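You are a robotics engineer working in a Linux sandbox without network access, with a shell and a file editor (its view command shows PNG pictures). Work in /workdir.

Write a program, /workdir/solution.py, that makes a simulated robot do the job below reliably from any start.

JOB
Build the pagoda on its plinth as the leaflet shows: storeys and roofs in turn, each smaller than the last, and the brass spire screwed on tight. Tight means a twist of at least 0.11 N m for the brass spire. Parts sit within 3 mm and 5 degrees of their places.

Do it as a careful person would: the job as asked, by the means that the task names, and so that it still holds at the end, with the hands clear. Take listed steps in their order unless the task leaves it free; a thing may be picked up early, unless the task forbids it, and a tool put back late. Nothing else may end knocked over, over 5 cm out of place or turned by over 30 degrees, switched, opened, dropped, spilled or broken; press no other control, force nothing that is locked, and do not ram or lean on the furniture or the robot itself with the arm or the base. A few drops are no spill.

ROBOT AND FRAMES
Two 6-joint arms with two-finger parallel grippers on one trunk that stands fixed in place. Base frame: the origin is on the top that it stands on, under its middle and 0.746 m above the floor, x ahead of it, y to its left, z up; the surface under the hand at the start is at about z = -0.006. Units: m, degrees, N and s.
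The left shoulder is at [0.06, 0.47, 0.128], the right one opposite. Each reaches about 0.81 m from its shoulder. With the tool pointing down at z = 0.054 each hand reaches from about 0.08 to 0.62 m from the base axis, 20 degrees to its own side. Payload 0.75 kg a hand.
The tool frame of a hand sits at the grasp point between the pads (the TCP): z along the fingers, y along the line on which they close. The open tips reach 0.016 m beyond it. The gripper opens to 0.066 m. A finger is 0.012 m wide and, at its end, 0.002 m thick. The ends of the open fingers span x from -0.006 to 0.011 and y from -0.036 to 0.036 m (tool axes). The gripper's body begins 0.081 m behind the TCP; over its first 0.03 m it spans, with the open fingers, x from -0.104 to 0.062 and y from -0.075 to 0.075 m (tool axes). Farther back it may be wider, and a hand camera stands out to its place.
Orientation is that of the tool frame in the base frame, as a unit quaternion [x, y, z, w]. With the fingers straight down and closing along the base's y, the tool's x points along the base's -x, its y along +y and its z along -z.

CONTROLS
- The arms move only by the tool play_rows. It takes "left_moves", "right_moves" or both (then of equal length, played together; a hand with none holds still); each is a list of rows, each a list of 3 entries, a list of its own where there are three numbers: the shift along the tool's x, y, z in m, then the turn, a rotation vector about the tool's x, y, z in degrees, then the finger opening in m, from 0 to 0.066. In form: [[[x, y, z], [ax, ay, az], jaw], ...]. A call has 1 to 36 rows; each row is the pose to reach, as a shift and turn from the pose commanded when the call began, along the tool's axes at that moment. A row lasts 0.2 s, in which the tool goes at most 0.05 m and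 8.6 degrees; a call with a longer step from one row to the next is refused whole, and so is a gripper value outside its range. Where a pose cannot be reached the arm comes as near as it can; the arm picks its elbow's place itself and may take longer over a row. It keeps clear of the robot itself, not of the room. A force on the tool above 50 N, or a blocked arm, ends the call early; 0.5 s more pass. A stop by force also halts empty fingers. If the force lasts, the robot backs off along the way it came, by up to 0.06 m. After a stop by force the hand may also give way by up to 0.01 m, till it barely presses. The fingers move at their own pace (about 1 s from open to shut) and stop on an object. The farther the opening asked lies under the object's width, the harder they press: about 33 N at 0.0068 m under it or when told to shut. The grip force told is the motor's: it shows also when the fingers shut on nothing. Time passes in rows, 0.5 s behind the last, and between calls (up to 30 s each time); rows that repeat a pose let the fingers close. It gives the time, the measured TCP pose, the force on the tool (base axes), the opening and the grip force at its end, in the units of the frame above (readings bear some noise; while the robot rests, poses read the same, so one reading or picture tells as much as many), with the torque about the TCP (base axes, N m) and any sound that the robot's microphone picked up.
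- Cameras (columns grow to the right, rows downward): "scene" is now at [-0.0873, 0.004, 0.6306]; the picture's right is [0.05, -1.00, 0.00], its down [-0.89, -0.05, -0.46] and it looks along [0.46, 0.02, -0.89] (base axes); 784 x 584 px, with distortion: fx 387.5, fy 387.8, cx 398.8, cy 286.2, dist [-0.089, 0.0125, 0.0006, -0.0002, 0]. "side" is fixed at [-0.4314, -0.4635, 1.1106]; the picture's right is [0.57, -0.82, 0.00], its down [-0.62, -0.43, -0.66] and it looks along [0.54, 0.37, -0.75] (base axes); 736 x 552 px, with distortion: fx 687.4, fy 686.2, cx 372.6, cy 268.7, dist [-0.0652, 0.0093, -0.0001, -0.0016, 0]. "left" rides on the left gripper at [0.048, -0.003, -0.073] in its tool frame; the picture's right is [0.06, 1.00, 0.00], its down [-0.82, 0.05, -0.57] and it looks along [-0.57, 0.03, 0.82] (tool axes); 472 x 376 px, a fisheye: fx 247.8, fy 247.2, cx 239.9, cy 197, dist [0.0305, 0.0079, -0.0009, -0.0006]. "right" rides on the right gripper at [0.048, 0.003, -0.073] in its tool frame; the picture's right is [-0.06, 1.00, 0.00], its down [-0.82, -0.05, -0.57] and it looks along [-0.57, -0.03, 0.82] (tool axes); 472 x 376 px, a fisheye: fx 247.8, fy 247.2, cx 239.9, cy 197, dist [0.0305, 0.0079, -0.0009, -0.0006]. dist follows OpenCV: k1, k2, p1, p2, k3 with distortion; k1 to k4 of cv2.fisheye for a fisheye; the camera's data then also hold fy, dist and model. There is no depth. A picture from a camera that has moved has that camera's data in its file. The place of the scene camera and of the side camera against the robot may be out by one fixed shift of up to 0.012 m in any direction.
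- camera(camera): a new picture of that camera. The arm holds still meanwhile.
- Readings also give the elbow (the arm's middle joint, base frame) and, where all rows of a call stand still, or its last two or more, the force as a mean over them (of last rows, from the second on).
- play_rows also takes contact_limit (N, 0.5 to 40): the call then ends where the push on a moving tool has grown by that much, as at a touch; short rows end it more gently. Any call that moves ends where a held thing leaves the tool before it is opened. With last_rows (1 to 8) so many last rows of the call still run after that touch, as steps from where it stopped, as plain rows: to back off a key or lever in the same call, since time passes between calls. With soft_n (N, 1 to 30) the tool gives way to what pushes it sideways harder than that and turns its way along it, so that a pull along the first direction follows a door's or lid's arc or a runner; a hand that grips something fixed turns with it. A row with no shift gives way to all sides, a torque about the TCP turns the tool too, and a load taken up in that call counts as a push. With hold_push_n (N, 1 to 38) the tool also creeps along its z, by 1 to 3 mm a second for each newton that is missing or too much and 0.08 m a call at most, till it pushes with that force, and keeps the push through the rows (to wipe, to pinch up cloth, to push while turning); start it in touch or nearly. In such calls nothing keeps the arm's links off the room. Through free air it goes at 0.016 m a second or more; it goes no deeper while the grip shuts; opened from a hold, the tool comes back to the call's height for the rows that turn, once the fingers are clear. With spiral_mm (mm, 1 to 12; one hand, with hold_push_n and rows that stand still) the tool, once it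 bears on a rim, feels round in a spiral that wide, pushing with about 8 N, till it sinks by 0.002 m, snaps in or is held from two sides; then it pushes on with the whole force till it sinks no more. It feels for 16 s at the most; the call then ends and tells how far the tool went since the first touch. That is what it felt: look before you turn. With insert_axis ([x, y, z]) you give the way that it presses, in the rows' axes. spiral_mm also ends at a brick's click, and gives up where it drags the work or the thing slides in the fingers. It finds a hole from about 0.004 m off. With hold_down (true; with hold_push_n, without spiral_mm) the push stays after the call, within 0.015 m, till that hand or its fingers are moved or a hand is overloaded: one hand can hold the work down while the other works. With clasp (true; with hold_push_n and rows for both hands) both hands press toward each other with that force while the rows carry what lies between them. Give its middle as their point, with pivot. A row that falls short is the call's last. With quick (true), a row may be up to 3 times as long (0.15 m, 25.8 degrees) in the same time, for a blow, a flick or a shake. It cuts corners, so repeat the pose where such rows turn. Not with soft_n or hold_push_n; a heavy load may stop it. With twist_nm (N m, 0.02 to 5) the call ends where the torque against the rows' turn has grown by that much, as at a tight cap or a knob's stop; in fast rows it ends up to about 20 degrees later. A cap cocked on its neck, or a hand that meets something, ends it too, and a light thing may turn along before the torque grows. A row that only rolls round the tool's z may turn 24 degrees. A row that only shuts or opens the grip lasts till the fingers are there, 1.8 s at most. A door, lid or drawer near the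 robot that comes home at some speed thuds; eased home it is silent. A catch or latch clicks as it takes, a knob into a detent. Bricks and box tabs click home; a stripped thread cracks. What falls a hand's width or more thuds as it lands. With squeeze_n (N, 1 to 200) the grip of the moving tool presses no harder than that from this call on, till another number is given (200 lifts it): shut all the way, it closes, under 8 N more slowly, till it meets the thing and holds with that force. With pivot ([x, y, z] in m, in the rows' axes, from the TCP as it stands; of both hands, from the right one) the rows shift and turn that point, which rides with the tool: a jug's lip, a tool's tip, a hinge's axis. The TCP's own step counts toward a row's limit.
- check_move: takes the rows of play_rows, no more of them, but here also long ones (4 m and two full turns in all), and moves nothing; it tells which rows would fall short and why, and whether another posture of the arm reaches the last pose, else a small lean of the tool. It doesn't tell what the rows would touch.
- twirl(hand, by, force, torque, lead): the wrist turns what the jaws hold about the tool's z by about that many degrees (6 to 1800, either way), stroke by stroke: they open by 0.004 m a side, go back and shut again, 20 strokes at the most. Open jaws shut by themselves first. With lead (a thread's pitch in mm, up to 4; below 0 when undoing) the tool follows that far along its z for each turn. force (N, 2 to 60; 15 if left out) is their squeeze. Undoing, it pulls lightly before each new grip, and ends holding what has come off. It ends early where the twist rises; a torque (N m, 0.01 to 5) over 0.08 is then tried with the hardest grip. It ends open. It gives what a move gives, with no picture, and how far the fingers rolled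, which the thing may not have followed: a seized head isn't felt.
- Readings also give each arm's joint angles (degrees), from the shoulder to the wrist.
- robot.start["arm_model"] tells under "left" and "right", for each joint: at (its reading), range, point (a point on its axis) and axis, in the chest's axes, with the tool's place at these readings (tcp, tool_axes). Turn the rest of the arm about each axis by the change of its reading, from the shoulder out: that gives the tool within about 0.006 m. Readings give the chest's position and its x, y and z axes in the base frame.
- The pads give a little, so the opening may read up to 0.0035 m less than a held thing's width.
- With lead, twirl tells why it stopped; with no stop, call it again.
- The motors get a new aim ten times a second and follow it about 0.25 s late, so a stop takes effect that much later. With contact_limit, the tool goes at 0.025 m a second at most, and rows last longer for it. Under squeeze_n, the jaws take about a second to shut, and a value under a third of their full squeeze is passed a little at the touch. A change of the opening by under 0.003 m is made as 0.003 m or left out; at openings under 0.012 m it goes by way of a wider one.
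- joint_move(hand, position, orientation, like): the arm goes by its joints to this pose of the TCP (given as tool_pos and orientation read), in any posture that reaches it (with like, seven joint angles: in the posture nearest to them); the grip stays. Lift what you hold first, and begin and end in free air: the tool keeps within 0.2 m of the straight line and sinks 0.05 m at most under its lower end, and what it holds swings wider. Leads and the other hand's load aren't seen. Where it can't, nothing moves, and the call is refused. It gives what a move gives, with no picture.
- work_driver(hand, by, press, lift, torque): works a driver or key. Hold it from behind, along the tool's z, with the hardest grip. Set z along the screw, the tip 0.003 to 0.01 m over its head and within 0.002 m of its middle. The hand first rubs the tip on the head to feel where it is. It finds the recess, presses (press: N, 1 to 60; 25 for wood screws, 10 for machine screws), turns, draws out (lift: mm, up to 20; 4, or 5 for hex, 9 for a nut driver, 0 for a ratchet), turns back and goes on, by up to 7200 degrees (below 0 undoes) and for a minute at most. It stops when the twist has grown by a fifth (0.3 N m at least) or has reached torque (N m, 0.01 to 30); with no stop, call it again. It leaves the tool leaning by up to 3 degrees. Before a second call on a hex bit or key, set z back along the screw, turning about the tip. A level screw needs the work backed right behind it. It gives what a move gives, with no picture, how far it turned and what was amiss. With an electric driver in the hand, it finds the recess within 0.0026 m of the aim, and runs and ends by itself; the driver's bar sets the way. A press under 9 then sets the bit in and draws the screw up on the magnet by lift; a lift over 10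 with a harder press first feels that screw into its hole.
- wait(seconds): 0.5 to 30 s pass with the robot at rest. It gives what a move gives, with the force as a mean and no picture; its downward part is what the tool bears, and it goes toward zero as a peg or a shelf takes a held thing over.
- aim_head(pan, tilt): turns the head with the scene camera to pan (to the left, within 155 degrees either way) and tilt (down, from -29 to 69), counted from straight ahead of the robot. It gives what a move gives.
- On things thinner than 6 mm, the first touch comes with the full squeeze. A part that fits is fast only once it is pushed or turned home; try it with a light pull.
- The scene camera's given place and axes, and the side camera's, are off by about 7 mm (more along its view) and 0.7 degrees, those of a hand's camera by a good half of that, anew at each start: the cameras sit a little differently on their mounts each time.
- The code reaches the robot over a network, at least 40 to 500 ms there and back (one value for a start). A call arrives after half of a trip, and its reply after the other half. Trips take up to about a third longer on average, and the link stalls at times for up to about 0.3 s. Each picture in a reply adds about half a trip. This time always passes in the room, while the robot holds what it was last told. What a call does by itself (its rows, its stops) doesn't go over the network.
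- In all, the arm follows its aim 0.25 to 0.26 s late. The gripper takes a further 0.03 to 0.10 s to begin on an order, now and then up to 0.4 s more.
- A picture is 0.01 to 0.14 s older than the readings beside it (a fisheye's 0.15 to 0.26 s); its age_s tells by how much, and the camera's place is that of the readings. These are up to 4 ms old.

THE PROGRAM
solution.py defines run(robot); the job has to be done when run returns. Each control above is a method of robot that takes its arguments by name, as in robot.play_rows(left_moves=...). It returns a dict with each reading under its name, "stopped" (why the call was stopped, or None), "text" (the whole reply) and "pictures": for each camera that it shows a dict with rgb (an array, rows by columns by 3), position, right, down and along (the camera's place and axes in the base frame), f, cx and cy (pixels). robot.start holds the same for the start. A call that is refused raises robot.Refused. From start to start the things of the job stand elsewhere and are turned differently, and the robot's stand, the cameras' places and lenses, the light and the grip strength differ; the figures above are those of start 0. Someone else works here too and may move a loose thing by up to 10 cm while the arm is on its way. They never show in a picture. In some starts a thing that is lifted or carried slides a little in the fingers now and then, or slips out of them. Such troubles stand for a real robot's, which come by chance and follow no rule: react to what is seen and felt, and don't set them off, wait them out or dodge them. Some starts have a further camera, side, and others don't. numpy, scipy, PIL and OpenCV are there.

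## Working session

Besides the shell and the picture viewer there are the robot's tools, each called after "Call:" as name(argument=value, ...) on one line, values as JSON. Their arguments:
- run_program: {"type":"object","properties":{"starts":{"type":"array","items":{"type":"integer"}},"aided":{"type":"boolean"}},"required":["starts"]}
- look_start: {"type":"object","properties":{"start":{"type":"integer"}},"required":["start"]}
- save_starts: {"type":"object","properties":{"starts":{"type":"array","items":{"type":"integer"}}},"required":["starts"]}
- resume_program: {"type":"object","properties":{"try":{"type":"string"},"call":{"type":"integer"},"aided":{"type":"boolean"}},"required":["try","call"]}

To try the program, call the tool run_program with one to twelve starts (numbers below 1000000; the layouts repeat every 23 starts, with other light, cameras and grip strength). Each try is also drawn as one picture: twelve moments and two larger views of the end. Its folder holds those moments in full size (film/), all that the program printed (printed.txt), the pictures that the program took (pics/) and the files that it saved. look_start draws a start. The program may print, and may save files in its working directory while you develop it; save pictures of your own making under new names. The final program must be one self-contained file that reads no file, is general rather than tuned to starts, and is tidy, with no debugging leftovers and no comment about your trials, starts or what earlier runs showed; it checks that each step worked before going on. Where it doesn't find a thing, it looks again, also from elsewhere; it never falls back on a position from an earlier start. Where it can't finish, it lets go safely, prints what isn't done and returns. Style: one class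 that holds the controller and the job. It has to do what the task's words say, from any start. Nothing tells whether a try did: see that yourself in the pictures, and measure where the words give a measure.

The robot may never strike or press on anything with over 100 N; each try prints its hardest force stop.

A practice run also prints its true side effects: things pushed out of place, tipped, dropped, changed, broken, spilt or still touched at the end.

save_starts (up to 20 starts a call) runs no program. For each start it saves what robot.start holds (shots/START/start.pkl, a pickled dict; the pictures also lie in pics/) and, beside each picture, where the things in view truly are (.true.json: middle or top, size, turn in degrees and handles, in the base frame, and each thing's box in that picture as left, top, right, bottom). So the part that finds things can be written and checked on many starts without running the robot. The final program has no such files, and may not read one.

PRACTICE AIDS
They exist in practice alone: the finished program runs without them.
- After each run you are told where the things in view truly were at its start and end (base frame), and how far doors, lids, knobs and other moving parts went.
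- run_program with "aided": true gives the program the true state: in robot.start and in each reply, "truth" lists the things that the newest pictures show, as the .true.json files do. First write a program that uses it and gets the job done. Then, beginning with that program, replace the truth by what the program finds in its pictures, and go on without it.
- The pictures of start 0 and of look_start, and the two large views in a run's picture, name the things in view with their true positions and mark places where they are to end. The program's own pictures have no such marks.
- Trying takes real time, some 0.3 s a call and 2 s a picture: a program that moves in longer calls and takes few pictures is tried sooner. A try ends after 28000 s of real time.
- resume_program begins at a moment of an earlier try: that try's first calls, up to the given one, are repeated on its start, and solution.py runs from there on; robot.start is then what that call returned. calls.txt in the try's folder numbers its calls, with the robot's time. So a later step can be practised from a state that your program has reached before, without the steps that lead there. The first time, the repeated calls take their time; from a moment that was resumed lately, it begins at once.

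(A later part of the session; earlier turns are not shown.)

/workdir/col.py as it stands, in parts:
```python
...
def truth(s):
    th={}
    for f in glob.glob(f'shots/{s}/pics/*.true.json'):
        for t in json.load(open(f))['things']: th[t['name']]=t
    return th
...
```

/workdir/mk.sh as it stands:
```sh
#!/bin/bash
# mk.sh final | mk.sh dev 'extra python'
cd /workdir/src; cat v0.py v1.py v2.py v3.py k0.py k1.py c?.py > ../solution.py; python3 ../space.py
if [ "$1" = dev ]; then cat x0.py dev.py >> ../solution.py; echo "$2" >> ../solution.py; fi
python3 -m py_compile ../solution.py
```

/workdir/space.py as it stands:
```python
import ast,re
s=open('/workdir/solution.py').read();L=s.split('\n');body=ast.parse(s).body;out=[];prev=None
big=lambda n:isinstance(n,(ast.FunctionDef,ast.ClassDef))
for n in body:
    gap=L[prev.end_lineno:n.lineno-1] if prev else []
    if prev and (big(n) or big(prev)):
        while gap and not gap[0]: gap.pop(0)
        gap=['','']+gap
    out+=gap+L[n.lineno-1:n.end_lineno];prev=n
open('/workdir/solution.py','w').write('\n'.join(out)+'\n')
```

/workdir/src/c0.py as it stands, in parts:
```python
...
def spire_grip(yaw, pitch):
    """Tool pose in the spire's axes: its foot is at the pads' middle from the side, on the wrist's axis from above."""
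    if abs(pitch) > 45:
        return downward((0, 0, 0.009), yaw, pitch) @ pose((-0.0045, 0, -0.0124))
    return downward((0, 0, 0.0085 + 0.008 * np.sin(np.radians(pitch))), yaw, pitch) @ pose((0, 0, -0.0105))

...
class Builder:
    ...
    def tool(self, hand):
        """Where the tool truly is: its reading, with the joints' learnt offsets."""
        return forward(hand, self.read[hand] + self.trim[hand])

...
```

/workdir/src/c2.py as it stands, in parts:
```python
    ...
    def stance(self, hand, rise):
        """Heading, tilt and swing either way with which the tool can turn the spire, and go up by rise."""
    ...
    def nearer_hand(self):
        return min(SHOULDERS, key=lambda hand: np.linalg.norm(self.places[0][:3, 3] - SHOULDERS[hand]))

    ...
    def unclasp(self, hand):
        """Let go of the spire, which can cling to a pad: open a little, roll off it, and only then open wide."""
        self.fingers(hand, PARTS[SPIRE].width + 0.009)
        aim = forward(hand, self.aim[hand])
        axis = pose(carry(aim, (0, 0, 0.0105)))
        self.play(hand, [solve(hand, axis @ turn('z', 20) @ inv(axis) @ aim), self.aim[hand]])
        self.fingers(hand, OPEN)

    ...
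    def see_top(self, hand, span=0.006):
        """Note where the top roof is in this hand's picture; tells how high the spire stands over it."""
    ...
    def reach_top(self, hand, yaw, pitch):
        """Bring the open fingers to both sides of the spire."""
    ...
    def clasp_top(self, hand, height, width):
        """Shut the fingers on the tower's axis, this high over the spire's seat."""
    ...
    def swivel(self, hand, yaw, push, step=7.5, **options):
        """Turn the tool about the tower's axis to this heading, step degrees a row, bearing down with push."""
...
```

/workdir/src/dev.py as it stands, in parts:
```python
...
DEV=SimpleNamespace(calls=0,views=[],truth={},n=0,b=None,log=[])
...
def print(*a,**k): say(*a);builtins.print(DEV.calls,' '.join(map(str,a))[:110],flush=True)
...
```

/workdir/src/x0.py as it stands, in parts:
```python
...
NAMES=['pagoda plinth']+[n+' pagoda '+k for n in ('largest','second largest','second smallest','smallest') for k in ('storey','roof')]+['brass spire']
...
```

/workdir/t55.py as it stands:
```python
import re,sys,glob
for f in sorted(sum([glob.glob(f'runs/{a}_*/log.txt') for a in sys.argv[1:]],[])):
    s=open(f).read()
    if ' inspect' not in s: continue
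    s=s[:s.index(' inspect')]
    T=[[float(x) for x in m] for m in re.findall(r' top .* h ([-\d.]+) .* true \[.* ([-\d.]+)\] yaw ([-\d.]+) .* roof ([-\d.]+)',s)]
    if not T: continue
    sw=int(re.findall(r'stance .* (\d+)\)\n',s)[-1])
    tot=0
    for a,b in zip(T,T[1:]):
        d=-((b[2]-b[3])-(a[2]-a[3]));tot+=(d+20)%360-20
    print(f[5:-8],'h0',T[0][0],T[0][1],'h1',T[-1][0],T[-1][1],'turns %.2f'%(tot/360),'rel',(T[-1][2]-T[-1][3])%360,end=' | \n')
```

```bash
cd /workdir; python3 t55.py 052; grep -n " top\|swivel\|Trouble\|stance" runs/052_start264/log.txt | cut -c1-150 | sed -n '1,45p'; echo; grep " top\|swivel\|Trouble\|stance" runs/052_start267/log.txt | cut -c1-150 | tail -22
```

```text
052_start264 h0 6.2 5.0 h1 -0.1 -1.0 turns 6.00 rel 145.0 | 
052_start265 h0 6.6 6.0 h1 -0.5 0.0 turns 6.00 rel 158.0 | 
052_start266 h0 5.8 5.0 h1 -0.5 -1.0 turns 6.00 rel 237.0 | 
052_start267 h0 6.2 6.0 h1 -0.2 0.0 turns 6.00 rel 86.0 | 
052_start268 h0 6.1 6.0 h1 -0.3 0.0 turns 6.00 rel 271.0 | 
052_start269 h0 6.0 6.0 h1 -0.4 0.0 turns 6.00 rel 130.0 | 
052_start270 h0 6.3 6.0 h1 -0.2 0.0 turns 6.00 rel 40.0 | 
052_start271 h0 6.3 6.0 h1 -0.1 0.0 turns 6.00 rel 1.0 | 
052_start272 h0 6.5 6.0 h1 -0.4 0.0 turns 6.00 rel 164.0 | 
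052_start273 h0 6.4 5.0 h1 0.1 -1.0 turns 6.00 rel 27.0 | 
052_start274 h0 6.2 6.0 h1 -0.1 0.0 turns 6.00 rel 125.0 | 
052_start275 h0 6.0 6.0 h1 0.1 0.0 turns 6.00 rel 102.0 | 
14:62 Trouble: the roof 1 is not where it was
99:385 stance ('left', 0.035) (np.float64(-72.25207496792594), 0, 150)
106:412 stance ('left', 0.035) (np.float64(-72.25264455235384), 0, 150)
116:438 stance ('left', 0.012) (np.float64(-72.25264455235384), 0, 150)
117:439  top 0.60 0.67 h 6.2 [166.5 126.5 257.6] 30.6 true [0. 0. 5.] yaw -94.0 tilt 0 roof 120.0 0 plinth -60.0 t 676.6
118:441  top 0.70 0.72 h 6.0 [167.  125.4 257.7] 30.5 true [0. 0. 5.] yaw -94.0 tilt 0 roof 120.0 0 plinth -60.0 t 680.0
119:452  top 0.65 0.76 h 5.0 [165.7 127.1 257.8] 25.9 true [0. 0. 5.] yaw -23.0 tilt 0 roof 115.0 0 plinth -60.0 t 706.0
120:464  top 0.64 0.73 h 4.3 [165.9 127.9 257.8] 21.1 true [0. 0. 4.] yaw 26.0 tilt 0 roof 110.0 0 plinth -60.0 t 734.3
121:476  top 0.63 0.73 h 3.2 [166.5 128.  257.9] 18.2 true [0. 0. 3.] yaw 73.0 tilt 0 roof 107.0 0 plinth -60.0 t 762.5
122:488  top 0.60 0.75 h 2.5 [166.9 128.2 258. ] 16.9 true [0. 0. 2.] yaw 134.0 tilt 0 roof 106.0 0 plinth -60.0 t 792.4
123:500  top 0.61 0.73 h 1.7 [166.5 128.1 257.9] 18.9 true [0. 0. 1.] yaw -156.0 tilt 0 roof 108.0 0 plinth -60.0 t 820.7
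124:511  top 0.61 0.70 h 0.6 [166.9 128.3 258.2] 17.9 true [0. 0. 0.] yaw -108.0 tilt 0 roof 107.0 0 plinth -60.0 t 847.6
125:523  top 0.63 0.72 h 0.7 [168.1 129.  257.9] 18.5 true [0. 0. 0.] yaw -165.0 tilt 0 roof 108.0 0 plinth -60.0 t 867.1
126:542  top 0.61 0.71 h 0.4 [167.8 128.  258.1] 16.6 true [0. 0. 0.] yaw 51.0 tilt 0 roof 106.0 0 plinth -60.0 t 901.7
127:556  top 0.60 0.74 h 0.0 [167.8 128.  258. ] 15.3 true [0. 0. 0.] yaw -14.0 tilt 0 roof 104.0 0 plinth -60.0 t 925.5
128:569  top 0.62 0.72 h -0.6 [168.6 128.9 258. ] 16.0 true [0. 0. 0.] yaw -88.0 tilt 0 roof 105.0 0 plinth -60.0 t 947.3
129:575   swivel 35.7 22 [ 0.4  1.1 -4.5] M 0.16 [0.3, -1.2, 12.8] 0.0207
130:581  top 0.56 0.74 h 0.1 [168.  127.9 257.4] 9.1 true [ 0.  0. -1.] yaw -116.0 tilt 0 roof 99.0 0 plinth -60.0 t 967.7
131:585   swivel 63.7 22 [ 0.8  2.8 -3.7] M 0.26 [-0.4, -1.5, 12.2] 0.0214
132:586   swivel 63.7 0 [ 0.3  3.1 -2.3] M 0.26 [-1.4, 2.3, -0.4] 0.0214
133:591  top 0.54 0.74 h 0.3 [168.5 128.  257.2] 7.9 true [ 0.  0. -1.] yaw -117.0 tilt 0 roof 98.0 0 plinth -60.0 t 983.3
134:594   swivel 63.7 22 [-0.5  2.4 -3.7] M 0.28 [-0.2, -2.1, 13.6] 0.0218
135:595   swivel 60.7 22 [-0.3  2.4 -4.1] M 0.32 [-0.1, -2.4, 13.7] 0.0218
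136:596   swivel 60.7 0 [-0.1  1.8 -3.3] M 0.25 [-1.3, 1.9, 0.4] 0.0218
137:601  top 0.63 0.76 h -0.0 [168.3 129.1 257.4] 9.0 true [ 0.  0. -1.] yaw -116.0 tilt 0 roof 99.0 0 plinth -60.0 t 999.6
138:606   swivel -60.3 22 [-1.1  2.3 -4.6] M 0.22 [-2.3, 2.0, 14.0] 0.0207
139:607   swivel -60.3 0 [-0.9  2.  -3.5] M 0.25 [-0.7, 2.9, -0.5] 0.0207
140:612  top 0.60 0.78 h -0.2 [168.5 127.8 257.4] 9.4 true [ 0.  0. -1.] yaw -115.0 tilt 0 roof 99.0 0 plinth -60.0 t 1019.1
141:616   swivel 63.7 22 [ 0.1  1.6 -3.8] M 0.24 [-0.2, -0.9, 12.4] 0.0214
142:617   swivel 63.7 0 [-0.2  1.4 -3.2] M 0.20 [0.1, -0.7, 0.0] 0.0214
143:622  top 0.59 0.76 h 0.2 [168.3 127.6 257.3] 6.8 true [ 0.  0. -1.] yaw -118.0 tilt 0 roof 96.0 0 plinth -60.0 t 1034.3
144:625   swivel 63.7 22 [-0.   3.1 -4.4] M 0.31 [0.2, -1.6, 13.5] 0.0214
145:626   swivel 63.7 0 [-0.4  2.9 -3.2] M 0.26 [-1.4, 2.2, -0.2] 0.0214
146:631  top 0.54 0.74 h 0.2 [168.7 127.9 257.8] 8.1 true [ 0. -1. -1.] yaw -117.0 tilt 0 roof 98.0 0 plinth -60.0 t 1047.8
147:636   swivel 63.7 22 [ 0.5  2.9 -4.5] M 0.27 [0.3, -3.3, 17.0] 0.0214
148:637   swivel 63.7 0 [ 0.3  2.8 -3.8] M 0.23 [-0.7, 0.4, -2.9] 0.0214
149:642  top 0.71 0.73 h 0.2 [168.2 127.7 257.4] 7.2 true [ 0.  0. -1.] yaw -117.0 tilt 0 roof 97.0 0 plinth -60.0 t 1064.8
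150:645   swivel 63.7 22 [ 0.2  2.6 -3.8] M 0.26 [0.6, -3.0, 15.1] 0.0218
151:646   swivel 63.7 0 [ 0.3  2.5 -3.2] M 0.15 [0.7, 0.4, -0.6] 0.0218
152:651  top 0.59 0.74 h 0.0 [168.3 128.  257.5] 7.0 true [ 0.  0. -1.] yaw -118.0 tilt 0 roof 97.0 0 plinth -60.0 t 1078.6
153:654   swivel 63.7 22 [-0.1  2.6 -4. ] M 0.32 [0.3, -1.6, 12.9] 0.0214
154:655   swivel 63.7 0 [ 0.1  2.4 -3.3] M 0.31 [-0.3, 0.7, 0.9] 0.0214
155:660  top 0.55 0.75 h -0.1 [169.1 128.2 257.4] 7.6 true [ 0.  0. -1.] yaw -118.0 tilt 0 roof 97.0 0 plinth -60.0 t 1092.0
156:664   swivel 63.7 22 [ 0.2  2.7 -3.8] M 0.21 [-0.1, -3.2, 14.9] 0.0218
157:665   swivel 63.7 0 [ 0.1  2.8 -3. ] M 0.25 [-0.5, 0.4, -0.7] 0.0218

596   swivel 81.6 22 [-0.7 -2.2 -2.6] M 0.17 [2.1, 3.8, 17.1] 0.0211
597   swivel 78.6 22 [-0.5 -2.1 -2.8] M 0.22 [1.2, -0.2, 15.8] 0.0211
598   swivel 75.6 22 [-0.3 -1.2 -2.7] M 0.28 [1.0, -1.3, 15.0] 0.0213
599   swivel 72.6 22 [-0.4 -1.1 -3.1] M 0.29 [1.2, -0.7, 14.6] 0.0213
600   swivel 69.6 22 [-0.4 -0.8 -3.9] M 0.32 [0.3, -2.6, 13.5] 0.0213
606  top 0.59 0.61 h 0.6 [250.4  -3.3 261.6] -24.3 true [0. 0. 0.] yaw -119.0 tilt 0 roof 155.0 0 plinth 86.0 t 1158.2
616  top 0.57 0.66 h -0.3 [250.3  -3.8 262.2] -19.0 true [0. 0. 0.] yaw -113.0 tilt 0 roof 160.0 0 plinth 86.0 t 1176.3
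621   swivel 123.6 22 [-1.1 -3.  -1.8] M 0.17 [2.6, 5.7, 17.6] 0.0211
622   swivel 120.6 22 [-0.8 -2.1 -1.6] M 0.16 [2.8, 4.8, 17.2] 0.0211
623   swivel 106.6 22 [-0.2 -1.9 -4.6] M 0.30 [2.6, 5.2, 16.0] 0.0216
629  top 0.52 0.67 h -0.1 [250.6  -3.6 262.2] -29.1 true [0. 0. 0.] yaw -124.0 tilt 0 roof 150.0 0 plinth 80.0 t 1201.3
640  top 0.62 0.63 h -0.3 [250.2  -3.7 262. ] -31.2 true [0. 0. 0.] yaw -125.0 tilt 0 roof 149.0 0 plinth 80.0 t 1220.6
652  top 0.54 0.66 h -0.2 [250.2  -3.5 262.1] -30.1 true [0. 0. 0.] yaw -124.0 tilt 0 roof 150.0 0 plinth 80.0 t 1242.8
657   swivel 123.6 22 [-1.7 -3.2 -3.9] M 0.20 [3.5, 6.1, 17.7] 0.0211
663  top 0.55 0.66 h -0.2 [249.8  -3.7 261.8] -30.0 true [0. 0. 0.] yaw -124.0 tilt 0 roof 150.0 0 plinth 80.0 t 1262.8
667   swivel 123.6 22 [-1.5 -2.9 -4.1] M 0.19 [5.0, 6.3, 17.7] 0.0211
673  top 0.56 0.60 h -0.2 [250.3  -3.5 262.1] -31.0 true [0. 0. 0.] yaw -125.0 tilt 0 roof 149.0 0 plinth 80.0 t 1281.4
677   swivel 123.6 22 [-0.7 -3.1 -3.6] M 0.17 [3.3, 5.7, 16.2] 0.0208
683  top 0.64 0.64 h -0.2 [250.4  -3.5 262. ] -32.1 true [0. 0. 0.] yaw -126.0 tilt 0 roof 148.0 0 plinth 80.0 t 1299.2
687  top 0.65 0.69 h -0.4 [250.8  -3.4 261.8] -32.5 true [0. 0. 0.] yaw -126.0 tilt 0 roof 148.0 0 plinth 80.0 t 1311.2
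693   swivel 116.8 1 [ 2.2 -1.3 -0.4] M -0.23 [-2.8, -4.6, -1.4] 0.0267
709  top 0.68 0.76 h -0.0 [250.8  -3.5 261.9] 3.1 true [0. 0. 0.] yaw -91.0 tilt 0 roof -177.0 0 plinth 87.0 t 1366.9
```

```bash
cd /workdir && ls runs/052_start264/state* runs/052_start267/state* runs/052_start274/state* | tr '\n' ' '; cat > src/e5.py <<'E'
def MAIN(b):
    h=b.nearer_hand();yaw,pitch,swing=b.stance(h,.012);b.reach_top(h,yaw,pitch)
    for push in (6,10,14,18,22,14,10,3):
        b.swivel(h,yaw+min(swing,40),-3,18,quick=True)
        hh=b.see_top(h);p0=DEV.truth[NAMES[0]]['yaw'];r0=DEV.truth[NAMES[8]]['yaw']
        b.clasp_top(h,.0035,.023);out=[]
        for i in range(9):
            b.swivel(h,b.clasp.yaw-3,push,1.6,twist_nm=.14)
            M=-np.array(b.reply[h+'_moment'])@b.tool(h)[:3,2];z=(b.tool(h)-b.seat@spire_grip(0,pitch))[2,3]*1e3
            out.append('%.2f/%.1f/%.0f'%(M,z+2.1,b.push(h)))
            if M>.3 or z<-1.5: break
        f=b.reply[h+'_finger_force'];b.swivel(h,b.clasp.yaw,0);b.unclasp(h);b.see_top(h)
        builtins.print(push,'grip',f,*out,'| roof',DEV.truth[NAMES[8]]['yaw']-r0,'plinth',DEV.truth[NAMES[0]]['yaw']-p0)
E
./mk.sh dev "RESUME='/workdir/runs/052_start264/state668.pkl'
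$(cat src/e5.py)"
```

```text
runs/052_start264/state1056.pkl runs/052_start264/state1252.pkl runs/052_start264/state135.pkl runs/052_start264/state14.pkl runs/052_start264/state1453.pkl runs/052_start264/state1672.pkl runs/052_start264/state181.pkl runs/052_start264/state1864.pkl runs/052_start264/state1866.pkl runs/052_start264/state1882.pkl runs/052_start264/state1884.pkl runs/052_start264/state1899.pkl runs/052_start264/state225.pkl runs/052_start264/state264.pkl runs/052_start264/state307.pkl runs/052_start264/state331.pkl runs/052_start264/state380.pkl runs/052_start264/state409.pkl runs/052_start264/state425.pkl runs/052_start264/state438.pkl runs/052_start264/state51.pkl runs/052_start264/state62.pkl runs/052_start264/state668.pkl runs/052_start264/state862.pkl runs/052_start264/state97.pkl runs/052_start267/state126.pkl runs/052_start267/state15.pkl runs/052_start267/state162.pkl runs/052_start267/state200.pkl runs/052_start267/state241.pkl runs/052_start267/state279.pkl runs/052_start267/state315.pkl runs/052_start267/state340.pkl runs/052_start267/state359.pkl runs/052_start267/state378.pkl runs/052_start267/state51.pkl runs/052_start267/state683.pkl runs/052_start267/state685.pkl runs/052_start267/state704.pkl runs/052_start267/state707.pkl runs/052_start267/state723.pkl runs/052_start267/state89.pkl runs/052_start274/state110.pkl runs/052_start274/state148.pkl runs/052_start274/state15.pkl runs/052_start274/state186.pkl runs/052_start274/state21.pkl runs/052_start274/state224.pkl runs/052_start274/state253.pkl runs/052_start274/state288.pkl runs/052_start274/state326.pkl runs/052_start274/state367.pkl runs/052_start274/state373.pkl runs/052_start274/state402.pkl runs/052_start274/state431.pkl runs/052_start274/state445.pkl runs/052_start274/state468.pkl runs/052_start274/state66.pkl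 runs/052_start274/state797.pkl runs/052_start274/state799.pkl runs/052_start274/state816.pkl 
```

Call:
resume_program(try="052_start264", call=668, aided=true)

```text
start 264: the program ran to its end; ended at 1307 s after 143 calls; force stops 0; side effects: none; picture: runs/053_start264/film.png
truly, at the start (base frame, m): pagoda plinth middle [0.169, 0.128, 0.015], turned -60.0 degrees; largest pagoda storey middle [0.123, -0.148, 0.015], turned -171.0 degrees; largest pagoda roof middle [0.278, 0.355, 0.014], turned 143.0 degrees; second largest pagoda storey middle [-0.037, 0.206, 0.015], turned 36.0 degrees; second largest pagoda roof middle [0.352, 0.05, 0.014], turned -75.0 degrees; second smallest pagoda storey middle [0.263, -0.166, 0.015], turned 88.0 degrees; second smallest pagoda roof middle [0.368, 0.208, 0.014], turned -167.0 degrees; smallest pagoda storey middle [0.022, 0.327, 0.015], turned -100.0 degrees; smallest pagoda roof middle [0.327, -0.39, 0.013], turned 123.0 degrees; brass spire middle [0.513, -0.303, 0.003], turned -115.0 degrees; pagoda leaflet middle [0.583, 0.126, 0.127], turned -80.0 degrees
truly, at the end (base frame, m): pagoda plinth middle [0.169, 0.126, 0.015], turned -60.0 degrees; largest pagoda storey middle [0.169, 0.126, 0.046], turned -153.0 degrees; largest pagoda roof middle [0.169, 0.126, 0.075], turned 114.0 degrees; second largest pagoda storey middle [0.169, 0.126, 0.104], turned 111.0 degrees; second largest pagoda roof middle [0.169, 0.126, 0.133], turned -71.0 degrees; second smallest pagoda roof middle [0.169, 0.126, 0.191], turned -167.0 degrees; smallest pagoda storey middle [0.169, 0.126, 0.22], turned -169.0 degrees; smallest pagoda roof middle [0.169, 0.126, 0.248], turned 98.0 degrees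; brass spire middle [0.169, 0.126, 0.285], turned -117.0 degrees
6 grip 32.9 0.06/4.7/6 0.05/4.7/4 0.05/4.5/3 0.10/4.4/2 0.14/4.4/2 0.18/4.3/1 0.16/4.4/1 0.23/4.3/1 0.25/4.4/1 | roof 1.0 plinth 0.0
10 grip 32.5 0.09/5.1/8 0.08/5.2/4 0.06/5.2/5 0.08/4.9/5 0.14/4.9/5 0.16/4.8/5 0.18/4.6/5 0.18/4.4/6 0.23/4.4/6 | roof 0.0 plinth 0.0
14 grip 32.7 0.08/4.8/12 0.05/4.8/8 0.06/4.5/8 0.12/4.2/8 0.08/4.0/9 0.13/3.7/8 0.17/3.5/8 0.19/3.3/8 0.25/3.4/7 | roof 0.0 plinth 0.0
18 grip 32.7 0.07/4.4/13 0.06/3.9/14 0.07/3.5/11 0.05/2.2/11 0.08/2.0/9 0.11/1.7/12 0.10/1.7/12 0.15/1.7/10 0.22/1.4/11 | roof -1.0 plinth 0.0
22 grip 32.7 0.07/3.4/16 0.04/1.8/14 0.06/0.8/13 0.10/-0.1/12 | roof 6.0 plinth 0.0
14 grip 33.1 0.11/4.4/11 0.10/4.2/8 0.12/4.0/8 0.08/3.8/8 0.11/3.7/8 0.13/3.5/9 0.20/3.4/10 0.21/3.3/8 0.27/3.2/8 | roof -6.0 plinth 0.0
10 grip 33.1 0.11/5.6/10 0.08/5.5/9 0.09/5.4/7 0.14/5.2/6 0.09/5.1/6 0.12/5.2/4 0.16/4.9/4 0.20/4.9/8 0.26/4.9/6 | roof 1.0 plinth 0.0
3 grip 33.2 0.10/5.7/3 0.04/5.6/1 0.06/5.6/-0 0.10/5.6/0 0.12/5.7/-0 0.15/5.6/0 0.20/5.5/-1 0.20/5.6/0 0.16/5.6/2 | roof 0.0 plinth 0.0
```

```bash
cd /workdir && sed -i 's/range(9)/range(13)/; s/(6,10,14,18,22,14,10,3)/(14,10,18,6)/' src/e5.py && ./mk.sh dev "RESUME='/workdir/runs/052_start267/state723.pkl'
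$(cat src/e5.py)"; python3 - <<'E'
import re,glob
for f in sorted(glob.glob('/workdir/runs/04[12]_*/log.txt')+glob.glob('/workdir/runs/052_*/log.txt')):
    s=open(f).read()
    if ' inspect' not in s: continue
    s=s[:s.index(' inspect')]
    P=[float(x) for x in re.findall(r' top .* plinth ([-\d.]+)',s)]
    if P and abs(P[-1]-P[0])>5: print(f[14:-8],[int(p-P[0]) for p in P][-12:])
E
```

```text
041_start173 [0, 0, 0, 0, 0, 0, 0, 0, 0, -15]
041_start210 [0, 0, 0, 0, 0, 0, 0, 0, 0, -6]
041_start212 [0, 0, 0, 0, 0, 0, 0, 0, 0, -13]
041_start216 [0, 0, 0, 0, 0, 0, 0, 0, 0, 348]
042_start218 [0, 0, 0, 0, 0, 0, 0, 0, -2, -18]
042_start220 [0, 0, 0, 0, 0, 0, 0, 0, 0, -8]
042_start221 [0, 0, 0, 0, 0, 0, 0, 0, 0, 0, -1, -9]
042_start223 [0, 0, 0, 0, 0, 0, 0, -1, -2, -2, -16]
042_start224 [0, 0, 0, 0, 0, 0, 0, 0, 0, 0, -1, -11]
042_start225 [0, 0, 0, 0, 0, 0, 0, 0, 0, 0, 0, -11]
042_start227 [0, 0, 0, 0, 0, 0, 0, 0, 0, 0, 0, -6]
052_start265 [0, 0, 0, 0, 0, 0, 0, 0, 0, -19]
052_start266 [0, 0, 0, 0, 0, 0, 0, 0, 0, 0, -7]
052_start267 [0, 0, 0, 0, -8, -8, -14, -14, -14, -14, -14, -14]
052_start272 [0, 0, 0, 0, 0, 0, 0, 0, 0, -2, -2, -7]
```

Call:
resume_program(try="052_start267", call=723, aided=true)

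```text
start 267: the program ran to its end; ended at 1555 s after 91 calls; force stops 0; side effects: none; picture: runs/054_start267/film.png
truly, at the start (base frame, m): pagoda plinth middle [0.252, -0.008, 0.02], turned 94.0 degrees; largest pagoda storey middle [0.148, -0.252, 0.02], turned -54.0 degrees; largest pagoda roof middle [0.41, 0.347, 0.019], turned 83.0 degrees; second largest pagoda storey middle [0.173, 0.346, 0.02], turned 84.0 degrees; second largest pagoda roof middle [0.485, -0.06, 0.019], turned -154.0 degrees; second smallest pagoda storey middle [0.272, -0.22, 0.02], turned 117.0 degrees; second smallest pagoda roof middle [0.481, 0.181, 0.019], turned 173.0 degrees; smallest pagoda storey middle [0.329, 0.22, 0.02], turned -25.0 degrees; smallest pagoda roof middle [0.493, -0.416, 0.018], turned 103.0 degrees; brass spire middle [0.357, -0.264, 0.008], turned 119.0 degrees
truly, at the end (base frame, m): pagoda plinth middle [0.253, 0.0, 0.02], turned 34.0 degrees; largest pagoda storey middle [0.253, 0.0, 0.051], turned -59.0 degrees; largest pagoda roof middle [0.253, 0.0, 0.08], turned -62.0 degrees; second largest pagoda storey middle [0.253, 0.0, 0.109], turned 115.0 degrees; second largest pagoda roof middle [0.253, 0.0, 0.138], turned -158.0 degrees; second smallest pagoda storey middle [0.253, 0.0, 0.167], turned 109.0 degrees; second smallest pagoda roof middle [0.253, 0.0, 0.195], turned 16.0 degrees; smallest pagoda storey middle [0.253, 0.0, 0.224], turned -76.0 degrees; smallest pagoda roof middle [0.253, 0.0, 0.253], turned 101.0 degrees; brass spire middle [0.253, 0.0, 0.29], turned -173.0 degrees
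14 grip 32.6 0.06/3.8/12 0.04/3.7/12 0.07/3.5/13 0.05/3.4/12 0.06/3.4/12 0.06/3.4/12 0.10/3.4/11 0.09/3.4/10 0.08/3.4/12 0.10/3.3/12 0.19/3.2/10 0.18/3.2/7 0.21/3.1/9 | roof -28.0 plinth -6.0
10 grip 33.2 0.14/3.8/9 0.16/3.8/10 0.21/3.6/10 0.25/3.6/8 0.22/3.5/10 0.24/3.4/9 0.25/3.4/10 0.25/3.3/8 0.26/3.3/8 0.23/3.2/9 0.24/2.9/9 0.23/2.6/9 0.14/2.2/8 | roof -15.0 plinth -15.0
18 grip 32.9 0.12/4.5/16 0.16/4.5/16 0.22/4.2/16 0.23/3.9/13 0.24/3.8/16 0.30/3.5/15 | roof -7.0 plinth -6.0
6 grip 33.0 0.05/5.1/7 0.06/5.1/7 0.13/5.3/7 0.17/5.1/7 0.20/5.0/6 0.20/4.8/8 0.17/4.7/6 0.21/4.7/6 0.20/4.7/5 0.21/4.7/7 0.23/4.7/7 0.20/4.7/8 0.21/4.8/3 | roof -25.0 plinth -26.0
```

```bash
cd /workdir && ls && ls src && cat mk.sh && wc -l src/*.py && cat src/c2*.py
```

```text
__pycache__
col.py
dump.py
e.py
ed.py
ev.py
final_043.py
final_044.py
fing.pkl
fing.py
geo.pkl
geo.py
geo2.py
geo3.py
geo4.pkl
geo4.py
hyst.pkl
kin.py
lib.py
m.jpg
m0.txt
m1.txt
m2.txt
mk.sh
mkstate.py
mock.py
mont.py
oor.py
pics
pre_tidy.py
rows.py
runs
shots
solution.py
space.py
src
src_026
src_027
src_028
src_030
src_036
src_041
src_042
src_045
st_036_start180_368.pkl
start0
t1.py
t10.py
t11.py
t12.py
t13.py
t14.py
t15.py
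t16.py
t17.py
t18.py
t19.py
t2.py
t20.py
t21.py
t22.py
t23.py
t24.py
t25.py
t26.py
t27.py
t28.py
t29.py
t3.py
t30.py
t31.py
t32.py
t33.py
t34.py
t35.py
t36.py
t37.py
t38.py
t4.py
t40.py
t41.py
t42.py
t43.py
t44.py
t45.py
t46.py
t47.py
t48.py
t49.py
t5.py
t50.py
t51.py
t52.py
t53.py
t54.py
t55.py
t56.py
t57.py
t6.py
t7.py
t8.py
t9.py
vis.py
wrap.py
c0.py
c1.py
c2.py
c3.py
dev.py
e0.py
e1.py
e2.py
e3.py
e4.py
e5.py
k0.py
k1.py
v0.py
v1.py
v2.py
v3.py
x0.py
#!/bin/bash
# mk.sh final | mk.sh dev 'extra python'
cd /workdir/src; cat v0.py v1.py v2.py v3.py k0.py k1.py c?.py > ../solution.py; python3 ../space.py
if [ "$1" = dev ]; then cat x0.py dev.py >> ../solution.py; echo "$2" >> ../solution.py; fi
python3 -m py_compile ../solution.py
   480 src/c0.py
   330 src/c1.py
   248 src/c2.py
    68 src/c3.py
    97 src/dev.py
    10 src/e0.py
    17 src/e1.py
    20 src/e2.py
    19 src/e3.py
    28 src/e4.py
    13 src/e5.py
    85 src/k0.py
    70 src/k1.py
   145 src/v0.py
    97 src/v1.py
   104 src/v2.py
   142 src/v3.py
    11 src/x0.py
  1984 total
    # The spire

    def stance(self, hand, rise):
        """Heading, tilt and swing either way with which the tool can turn the spire, and go up by rise."""
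        axis, options = pose(self.level(SPIRE)[:3, 3]), []
        out = axis[:3, 3] - SHOULDERS[hand]
        yaw = np.degrees(np.arctan2(out[1], out[0]))
        for pitch in range(0, 31, 5):
            for swing in range(20, 151, 10):
                yaws = yaw + np.linspace(-swing, swing, 7)
                tools = [lifted(axis, z) @ spire_grip(a, pitch) for a, z in [*product(yaws, (0, 0.012)), (yaw, rise)]]
                room = self.room(hand, tools, range(SPIRE + 1), other=NOTHING).min()
                ease = min(slack(hand, tools, self.trim[hand]).min() / 2, room / 0.015)
                options.append((200 * min(ease, 1) + swing - 1.8 * pitch, yaw, pitch, swing))
                if ease < 1:
                    break
        return max(options)[1:]

    def nearer_hand(self):
        return min(SHOULDERS, key=lambda hand: np.linalg.norm(self.places[0][:3, 3] - SHOULDERS[hand]))

    def free_spire(self):
        """If the fingers have no room at the lying spire's foot, carry it off by its shaft; tells whether they did."""
        up, place = pose((0, 0, 0.022)), self.places[SPIRE]
        foot, shaft = (max(self.grasps(SPIRE, T, PARTS[SPIRE].pitches, jaw=jaw).values(), key=lambda grasp: grasp.ease)
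                       for T, jaw in ((place, None), (place @ up, 0.023)))
        if not lies(place) or max(foot.ease, 0) > min(0.2, shaft.ease - 0.05):
            return False
        shaft.hold, shaft.width = up @ shaft.hold, 0.014
        self.pick(shaft)
        self.set_aside(shaft.hand)
        return True

    def crown(self):
        """Take the spire to its stud, or a step nearer to it: it has to stand before it can be held from above."""
        self.survey([SPIRE])
        hand = self.nearer_hand()
        yaw, pitch, _ = self.stance(hand, 0.035)
        if not self.free_spire() and self.fetch(SPIRE, {(hand, pitch): 1}):
            self.travel(hand, pose(self.level(SPIRE)[:3, 3] - 0.028 * DOWN) @ spire_grip(yaw, pitch))
            self.mount_spire(hand)

    def spire_offset(self, hand):
        """The held spire's pose in the axes of its seat, as this hand's own camera sees the two."""
        view = self.check_hold(hand)
        seen = inv(self.mount[hand]) @ self.held[hand].pose
        return inv(self.see_seat(view, [(PARTS[SPIRE].shape, seen)], spread(0.0015, 0.0015, 0.5, 0.6))) @ seen

    def caught(self, hand, height):
        """Whether the spire at this height is on the thread; in doubt a light pull tells, as the roof comes along."""
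        if 0.0067 < height < 0.0085:
            start = self.tool(hand)[2, 3]
            for _ in range(6):
                if self.tool(hand)[2, 3] < start + 0.003:
                    self.shift(hand, -0.002 * DOWN)
            if self.spire_offset(hand)[2, 3] < min(height + 0.0015, 0.0085):
                self.lower(hand, 0.012, 0.0025, 8)
                return True
        return height <= 0.0067

    def mount_spire(self, hand):
        """Set the held spire on its stud, and let go once the thread has caught it."""
        load = self.held[hand]
        self.find_seat(hand, self.check_hold(hand), [(PARTS[SPIRE].shape, inv(self.mount[hand]) @ load.pose)])
        for attempt in range(28):
            offset = self.spire_offset(hand)
            aside, height, lean = np.linalg.norm(offset[:2, 3]), offset[2, 3], np.cross(offset[:3, 2], (0, 0, 1))
            over = 0.0105 < height < 0.016 and aside < min(0.0005 + 0.0001 * attempt, 0.001)
            if attempt and over and np.linalg.norm(lean) < 0.04:
                self.lower(hand, height, 0.0025, 8)
            elif height > 0.0085 or aside > 0.002 or np.linalg.norm(lean) > 0.08:
                hover = twist(np.r_[0, 0, 0.013, lean]) @ pose(axes=offset[:3, :3])
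                self.nudge(hand, inv(offset) @ hover, 0.0007)
            elif self.caught(hand, height):
                self.held[hand] = None
                self.stack.append(self.next_seat())
                self.ease_off(hand, 0)
                self.unclasp(hand)
                return
        raise RuntimeError('the spire does not go onto its stud')

    def unclasp(self, hand):
        """Let go of the spire, which can cling to a pad: open a little, roll off it, and only then open wide."""
        self.fingers(hand, PARTS[SPIRE].width + 0.009)
        aim = forward(hand, self.aim[hand])
        axis = pose(carry(aim, (0, 0, 0.0105)))
        self.play(hand, [solve(hand, axis @ turn('z', 20) @ inv(axis) @ aim), self.aim[hand]])
        self.fingers(hand, OPEN)

    # Screwing

    def see_top(self, hand, span=0.006):
        """Note where the top roof is in this hand's picture; tells how high the spire stands over it."""
        view, tower, spire = self.look(hand), self.tower(), PARTS[SPIRE].shape
        others = [(shape, inv(view.pose) @ self.seat @ T) for shape, T in tower[:-1] + [(spire, pose((0, 0, 0.003)))]]
        found = search(view, tower[-1:], [self.seat @ turn('z', a) for a in range(-42, 43, 6)],
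                       lattice(span, 0.002, (-span / 2, 0, span / 2)), spread(0.003, 0.003, 1, 4), others)
        if found.score < 0.35:
            self.survey([])
            raise RuntimeError('the top roof is not as expected')
        self.seat = view.pose @ found.pose
        rises = lattice(0, 1, np.arange(-0.004, 0.0041, 0.001))
        below = [(shape, found.pose @ T) for shape, T in tower[-3:]]
        stands = search(view, alone(SPIRE), [lifted(self.seat, 0.004)], rises, spread(0.0002, 0.002, 0.7, 0.1), below)
        if stands.score < 0.25:
            self.fallen[SPIRE], self.stack, self.screwed = self.seat, self.stack[:SPIRE], False
            raise RuntimeError('the spire is not on its stud')
        self.seat = upright(self.seat)
        return (inv(found.pose) @ stands.pose)[2, 3]

    def reach_top(self, hand, yaw, pitch):
        """Bring the open fingers to both sides of the spire."""
        if apart(self.tool(hand), self.level(SPIRE))[0] > 0.05:
            self.seat = self.level(SPIRE)
            self.travel(hand, pose(self.seat[:3, 3] - 0.012 * DOWN) @ spire_grip(yaw, pitch))
        self.see_top(hand, 0.014)
        now = heading(self.tool(hand) @ inv(spire_grip(yaw, 0)))
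        self.clasp = SimpleNamespace(axis=pose(self.seat[:3, 3] - 0.006 * DOWN), yaw=yaw + now, pitch=pitch,
                                     slip=np.zeros(6), lead=np.zeros(6))

    def clasp_top(self, hand, height, width):
        """Shut the fingers on the tower's axis, this high over the spire's seat."""
        clasp = self.clasp
        clasp.axis = pose(self.seat[:3, 3] - height * DOWN)
        goal = clasp.axis @ spire_grip(clasp.yaw, clasp.pitch)
        clasp.slip, q = self.approach(hand, goal, (0, 0, 0.0105), 0.001), self.joints(hand, goal)
        clasp.lead = self.aim[hand] - q + droop(hand, q) - clasp.slip
        self.fingers(hand, 0)
        if not -0.005 < self.gap[hand] - width < 0.001:
            raise RuntimeError('the fingers missed the top of the tower')

    def swivel(self, hand, yaw, push, step=7.5, **options):
        """Turn the tool about the tower's axis to this heading, step degrees a row, bearing down with push."""
        clasp, path = self.clasp, []
        yaws = np.r_[np.linspace(clasp.yaw, yaw, int(abs(yaw - clasp.yaw) / step) + 2), yaw]
        tools = np.array([clasp.axis @ spire_grip(a, clasp.pitch) for a in yaws])
        angles = self.joints(hand, tools)
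        for q, change in zip(angles, np.diff(angles, axis=0, prepend=angles[:1])):
            clasp.slip = np.clip(clasp.slip + 3 * change, -STICTION, STICTION)
            path.append(q + clasp.lead + clasp.slip - droop(hand, q) + bearing(hand, q, push))
        if self.follow(hand, list(line(hand, self.aim[hand], path[0])) + path[1:], **options):
            clasp.yaw = np.interp(self.read[hand][5], angles[:, 5], yaws)
        else:
            miss = (tools[-1] - self.tool(hand))[:3, 3] * (1, 1, 0)
            clasp.yaw, clasp.lead = yaw, clasp.lead + self.joints(hand, pose(0.5 * miss) @ tools[-1]) - angles[-1]

    def stroke(self, hand, end, free):
        """Turn the gripped spire on toward the heading end; tells the greatest twist that it took.

        Unless it still runs free, the hand bears down hard, so that the tower does not turn along. The pads then
        creep down the spire, and the stroke ends before they rub on the roof."""
        lowest, torques = (self.seat @ spire_grip(0, self.clasp.pitch))[2, 3] - 0.001, [0.0]
        while self.tool(hand)[2, 3] > lowest:
            torque = float(-np.array(self.reply[hand + '_moment']) @ forward(hand, self.read[hand])[:3, 2])
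            torques.append(torque)
            strained = np.sum(np.greater(torques, SNUG))
            if torque > TIGHT or strained > 7 or self.clasp.yaw - end < 0.5:
                break
            angle, step = (3, 1.6) if torque > SNUG else (130, 7.5) if free and not strained else (14, 3)
            more = max(TIGHT - torque, 0.14)
            self.swivel(hand, max(end, self.clasp.yaw - angle), 6 if free else 22, step, twist_nm=more)
        return max(torques)

    def screw(self):
        """Screw the spire down stroke by stroke, until it is tight or takes the whole tower along.

        A firm stroke is repeated unless its twist was ample and the spire is plainly down."""
        hand = self.nearer_hand()
        yaw, pitch, swing = self.stance(hand, 0.012)
        self.reach_top(hand, yaw, pitch)
        start, firm = self.seat, []
        for _ in range(int(10 * 180 / swing) + 8):
            self.swivel(hand, yaw + (min(swing, 40) if firm else swing), -3, 18, quick=True)
            height, self.torque = np.clip(self.see_top(hand), 0, 0.007), max(firm, default=0.0)
            twisted = heading(inv(self.places[0]) @ self.seat)
            play = np.clip(twisted / 8, -PLAY, PLAY)
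            self.note_twists(heading(self.places[0]) + twisted - play * np.arange(8, -1, -2))
            if len(firm) + (self.torque > TIGHT) + (height < 0.0005) > 2 or heading(inv(start) @ self.seat) < -36:
                self.screwed = height < (0.002 if len(firm) > 1 else 0.001)
                break
            free = height > 0.0007 + LEAD * swing / 180
            self.clasp_top(hand, height + (0 if free else 0.0025), PARTS[SPIRE].width)
            torque = self.stroke(hand, yaw - swing, free)
            firm = firm + [torque] if torque > ENOUGH else []
            self.swivel(hand, self.clasp.yaw, 0)
            self.unclasp(hand)
        if not self.screwed:
            raise RuntimeError('the spire does not screw down')

    def note_twists(self, headings):
        """Note the headings of the plinth and the roofs, with each storey halfway between; tells all parts' twists."""
        twists = np.interp(range(SPIRE + 1), range(0, SPIRE, 2), (headings - headings[0] + 180) % 360 - 180)
        self.places[0] = pose(self.places[0][:3, 3]) @ turn('z', headings[0])
        self.stack = [pose(T[:3, 3]) @ turn('z', a) for T, a in zip(self.stack, twists)]
        return twists

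    def inspect(self):
        """Measure with the head how each roof sits over the plinth; tells the largest used share of a tolerance.

        The top's place counts from the first time, when the twist of screwing has centred all the pegs."""
        self.park()
        self.turn_head(0, 62)
        view = self.look('scene')
        self.follow_tower(view)
        seen, scores = [self.level(k) for k in range(SPIRE + 1)], {}
        for k in [8, 6, 4, 2, 0] * 2:
            found = self.see_level(view, k, seen)
            seen[k], scores[k] = view.pose @ found.pose, found.score
        if min(scores.values()) < 0.25:
            self.recount(view)
            raise RuntimeError(f'the {PARTS[min(scores, key=scores.get)].name} is not as expected')
        twists = self.note_twists(np.array([heading(T) for T in seen[:SPIRE:2]]))
        self.tops.append((seen[SPIRE - 1] - seen[0])[:3, 3] * (1, 1, 0))
        hidden = PLAY + np.abs(twists[1:SPIRE:2]) - np.abs(np.diff(twists[::2])) / 2
        return max(np.abs(twists).max() / 5, hidden.max() / 5, np.linalg.norm(self.tops[-1] - self.tops[0]) / 0.002)

    def straighten(self):
        """Undo the twist that screwing leaves in the pegs' play, by turning the top roof to and fro ever less.

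        A plinth that has turned along is taken back first."""
        hand, twisted = self.nearer_hand(), heading(self.stack[SPIRE])
        axis, astray = pose(self.level(SPIRE)[:3, 3]), heading(inv(self.places[0]) @ self.home)

        def swings(back):
            return back + PLAY * np.r_[[8, -8] * bool(back), 0.9 * np.array([7, -6, 5, -4, 3, -2, 1, 0])]

        def ease(yaw, pitch, back):
            tools = [lifted(axis, z) @ spire_grip(yaw + a, pitch)
                     for a in (twisted, *swings(back)[:2]) for z in (-0.012, 0.02)]
            room = self.room(hand, tools, range(SPIRE + 1)).min()
            return min(slack(hand, tools).min() / 8, room / 0.02, 1) - 0.01 * pitch + 0.02 * back

        backs = [0, astray / 2, astray] if astray > 12 else [0]
        options = product(heading(self.places[0]) + QUARTERS, range(0, 41, 5), backs)
        yaw, pitch, back = max(options, key=lambda option: ease(*option))
        self.reach_top(hand, yaw + twisted, pitch)
        yaw += heading(inv(self.level(SPIRE)) @ self.seat)
        self.swivel(hand, yaw + twisted, 0)
        self.clasp_top(hand, -0.0115, PARTS[SPIRE - 1].width)
        self.clasp.axis = pose(self.tops[0] - self.tops[-1]) @ self.clasp.axis
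        for swing in swings(back):
            self.swivel(hand, yaw + swing, 1, 3)
        self.fingers(hand, OPEN)
        self.note_twists(np.full(5, heading(self.places[0]) + back))
        self.shift(hand, -0.025 * DOWN)

    # The whole job
```

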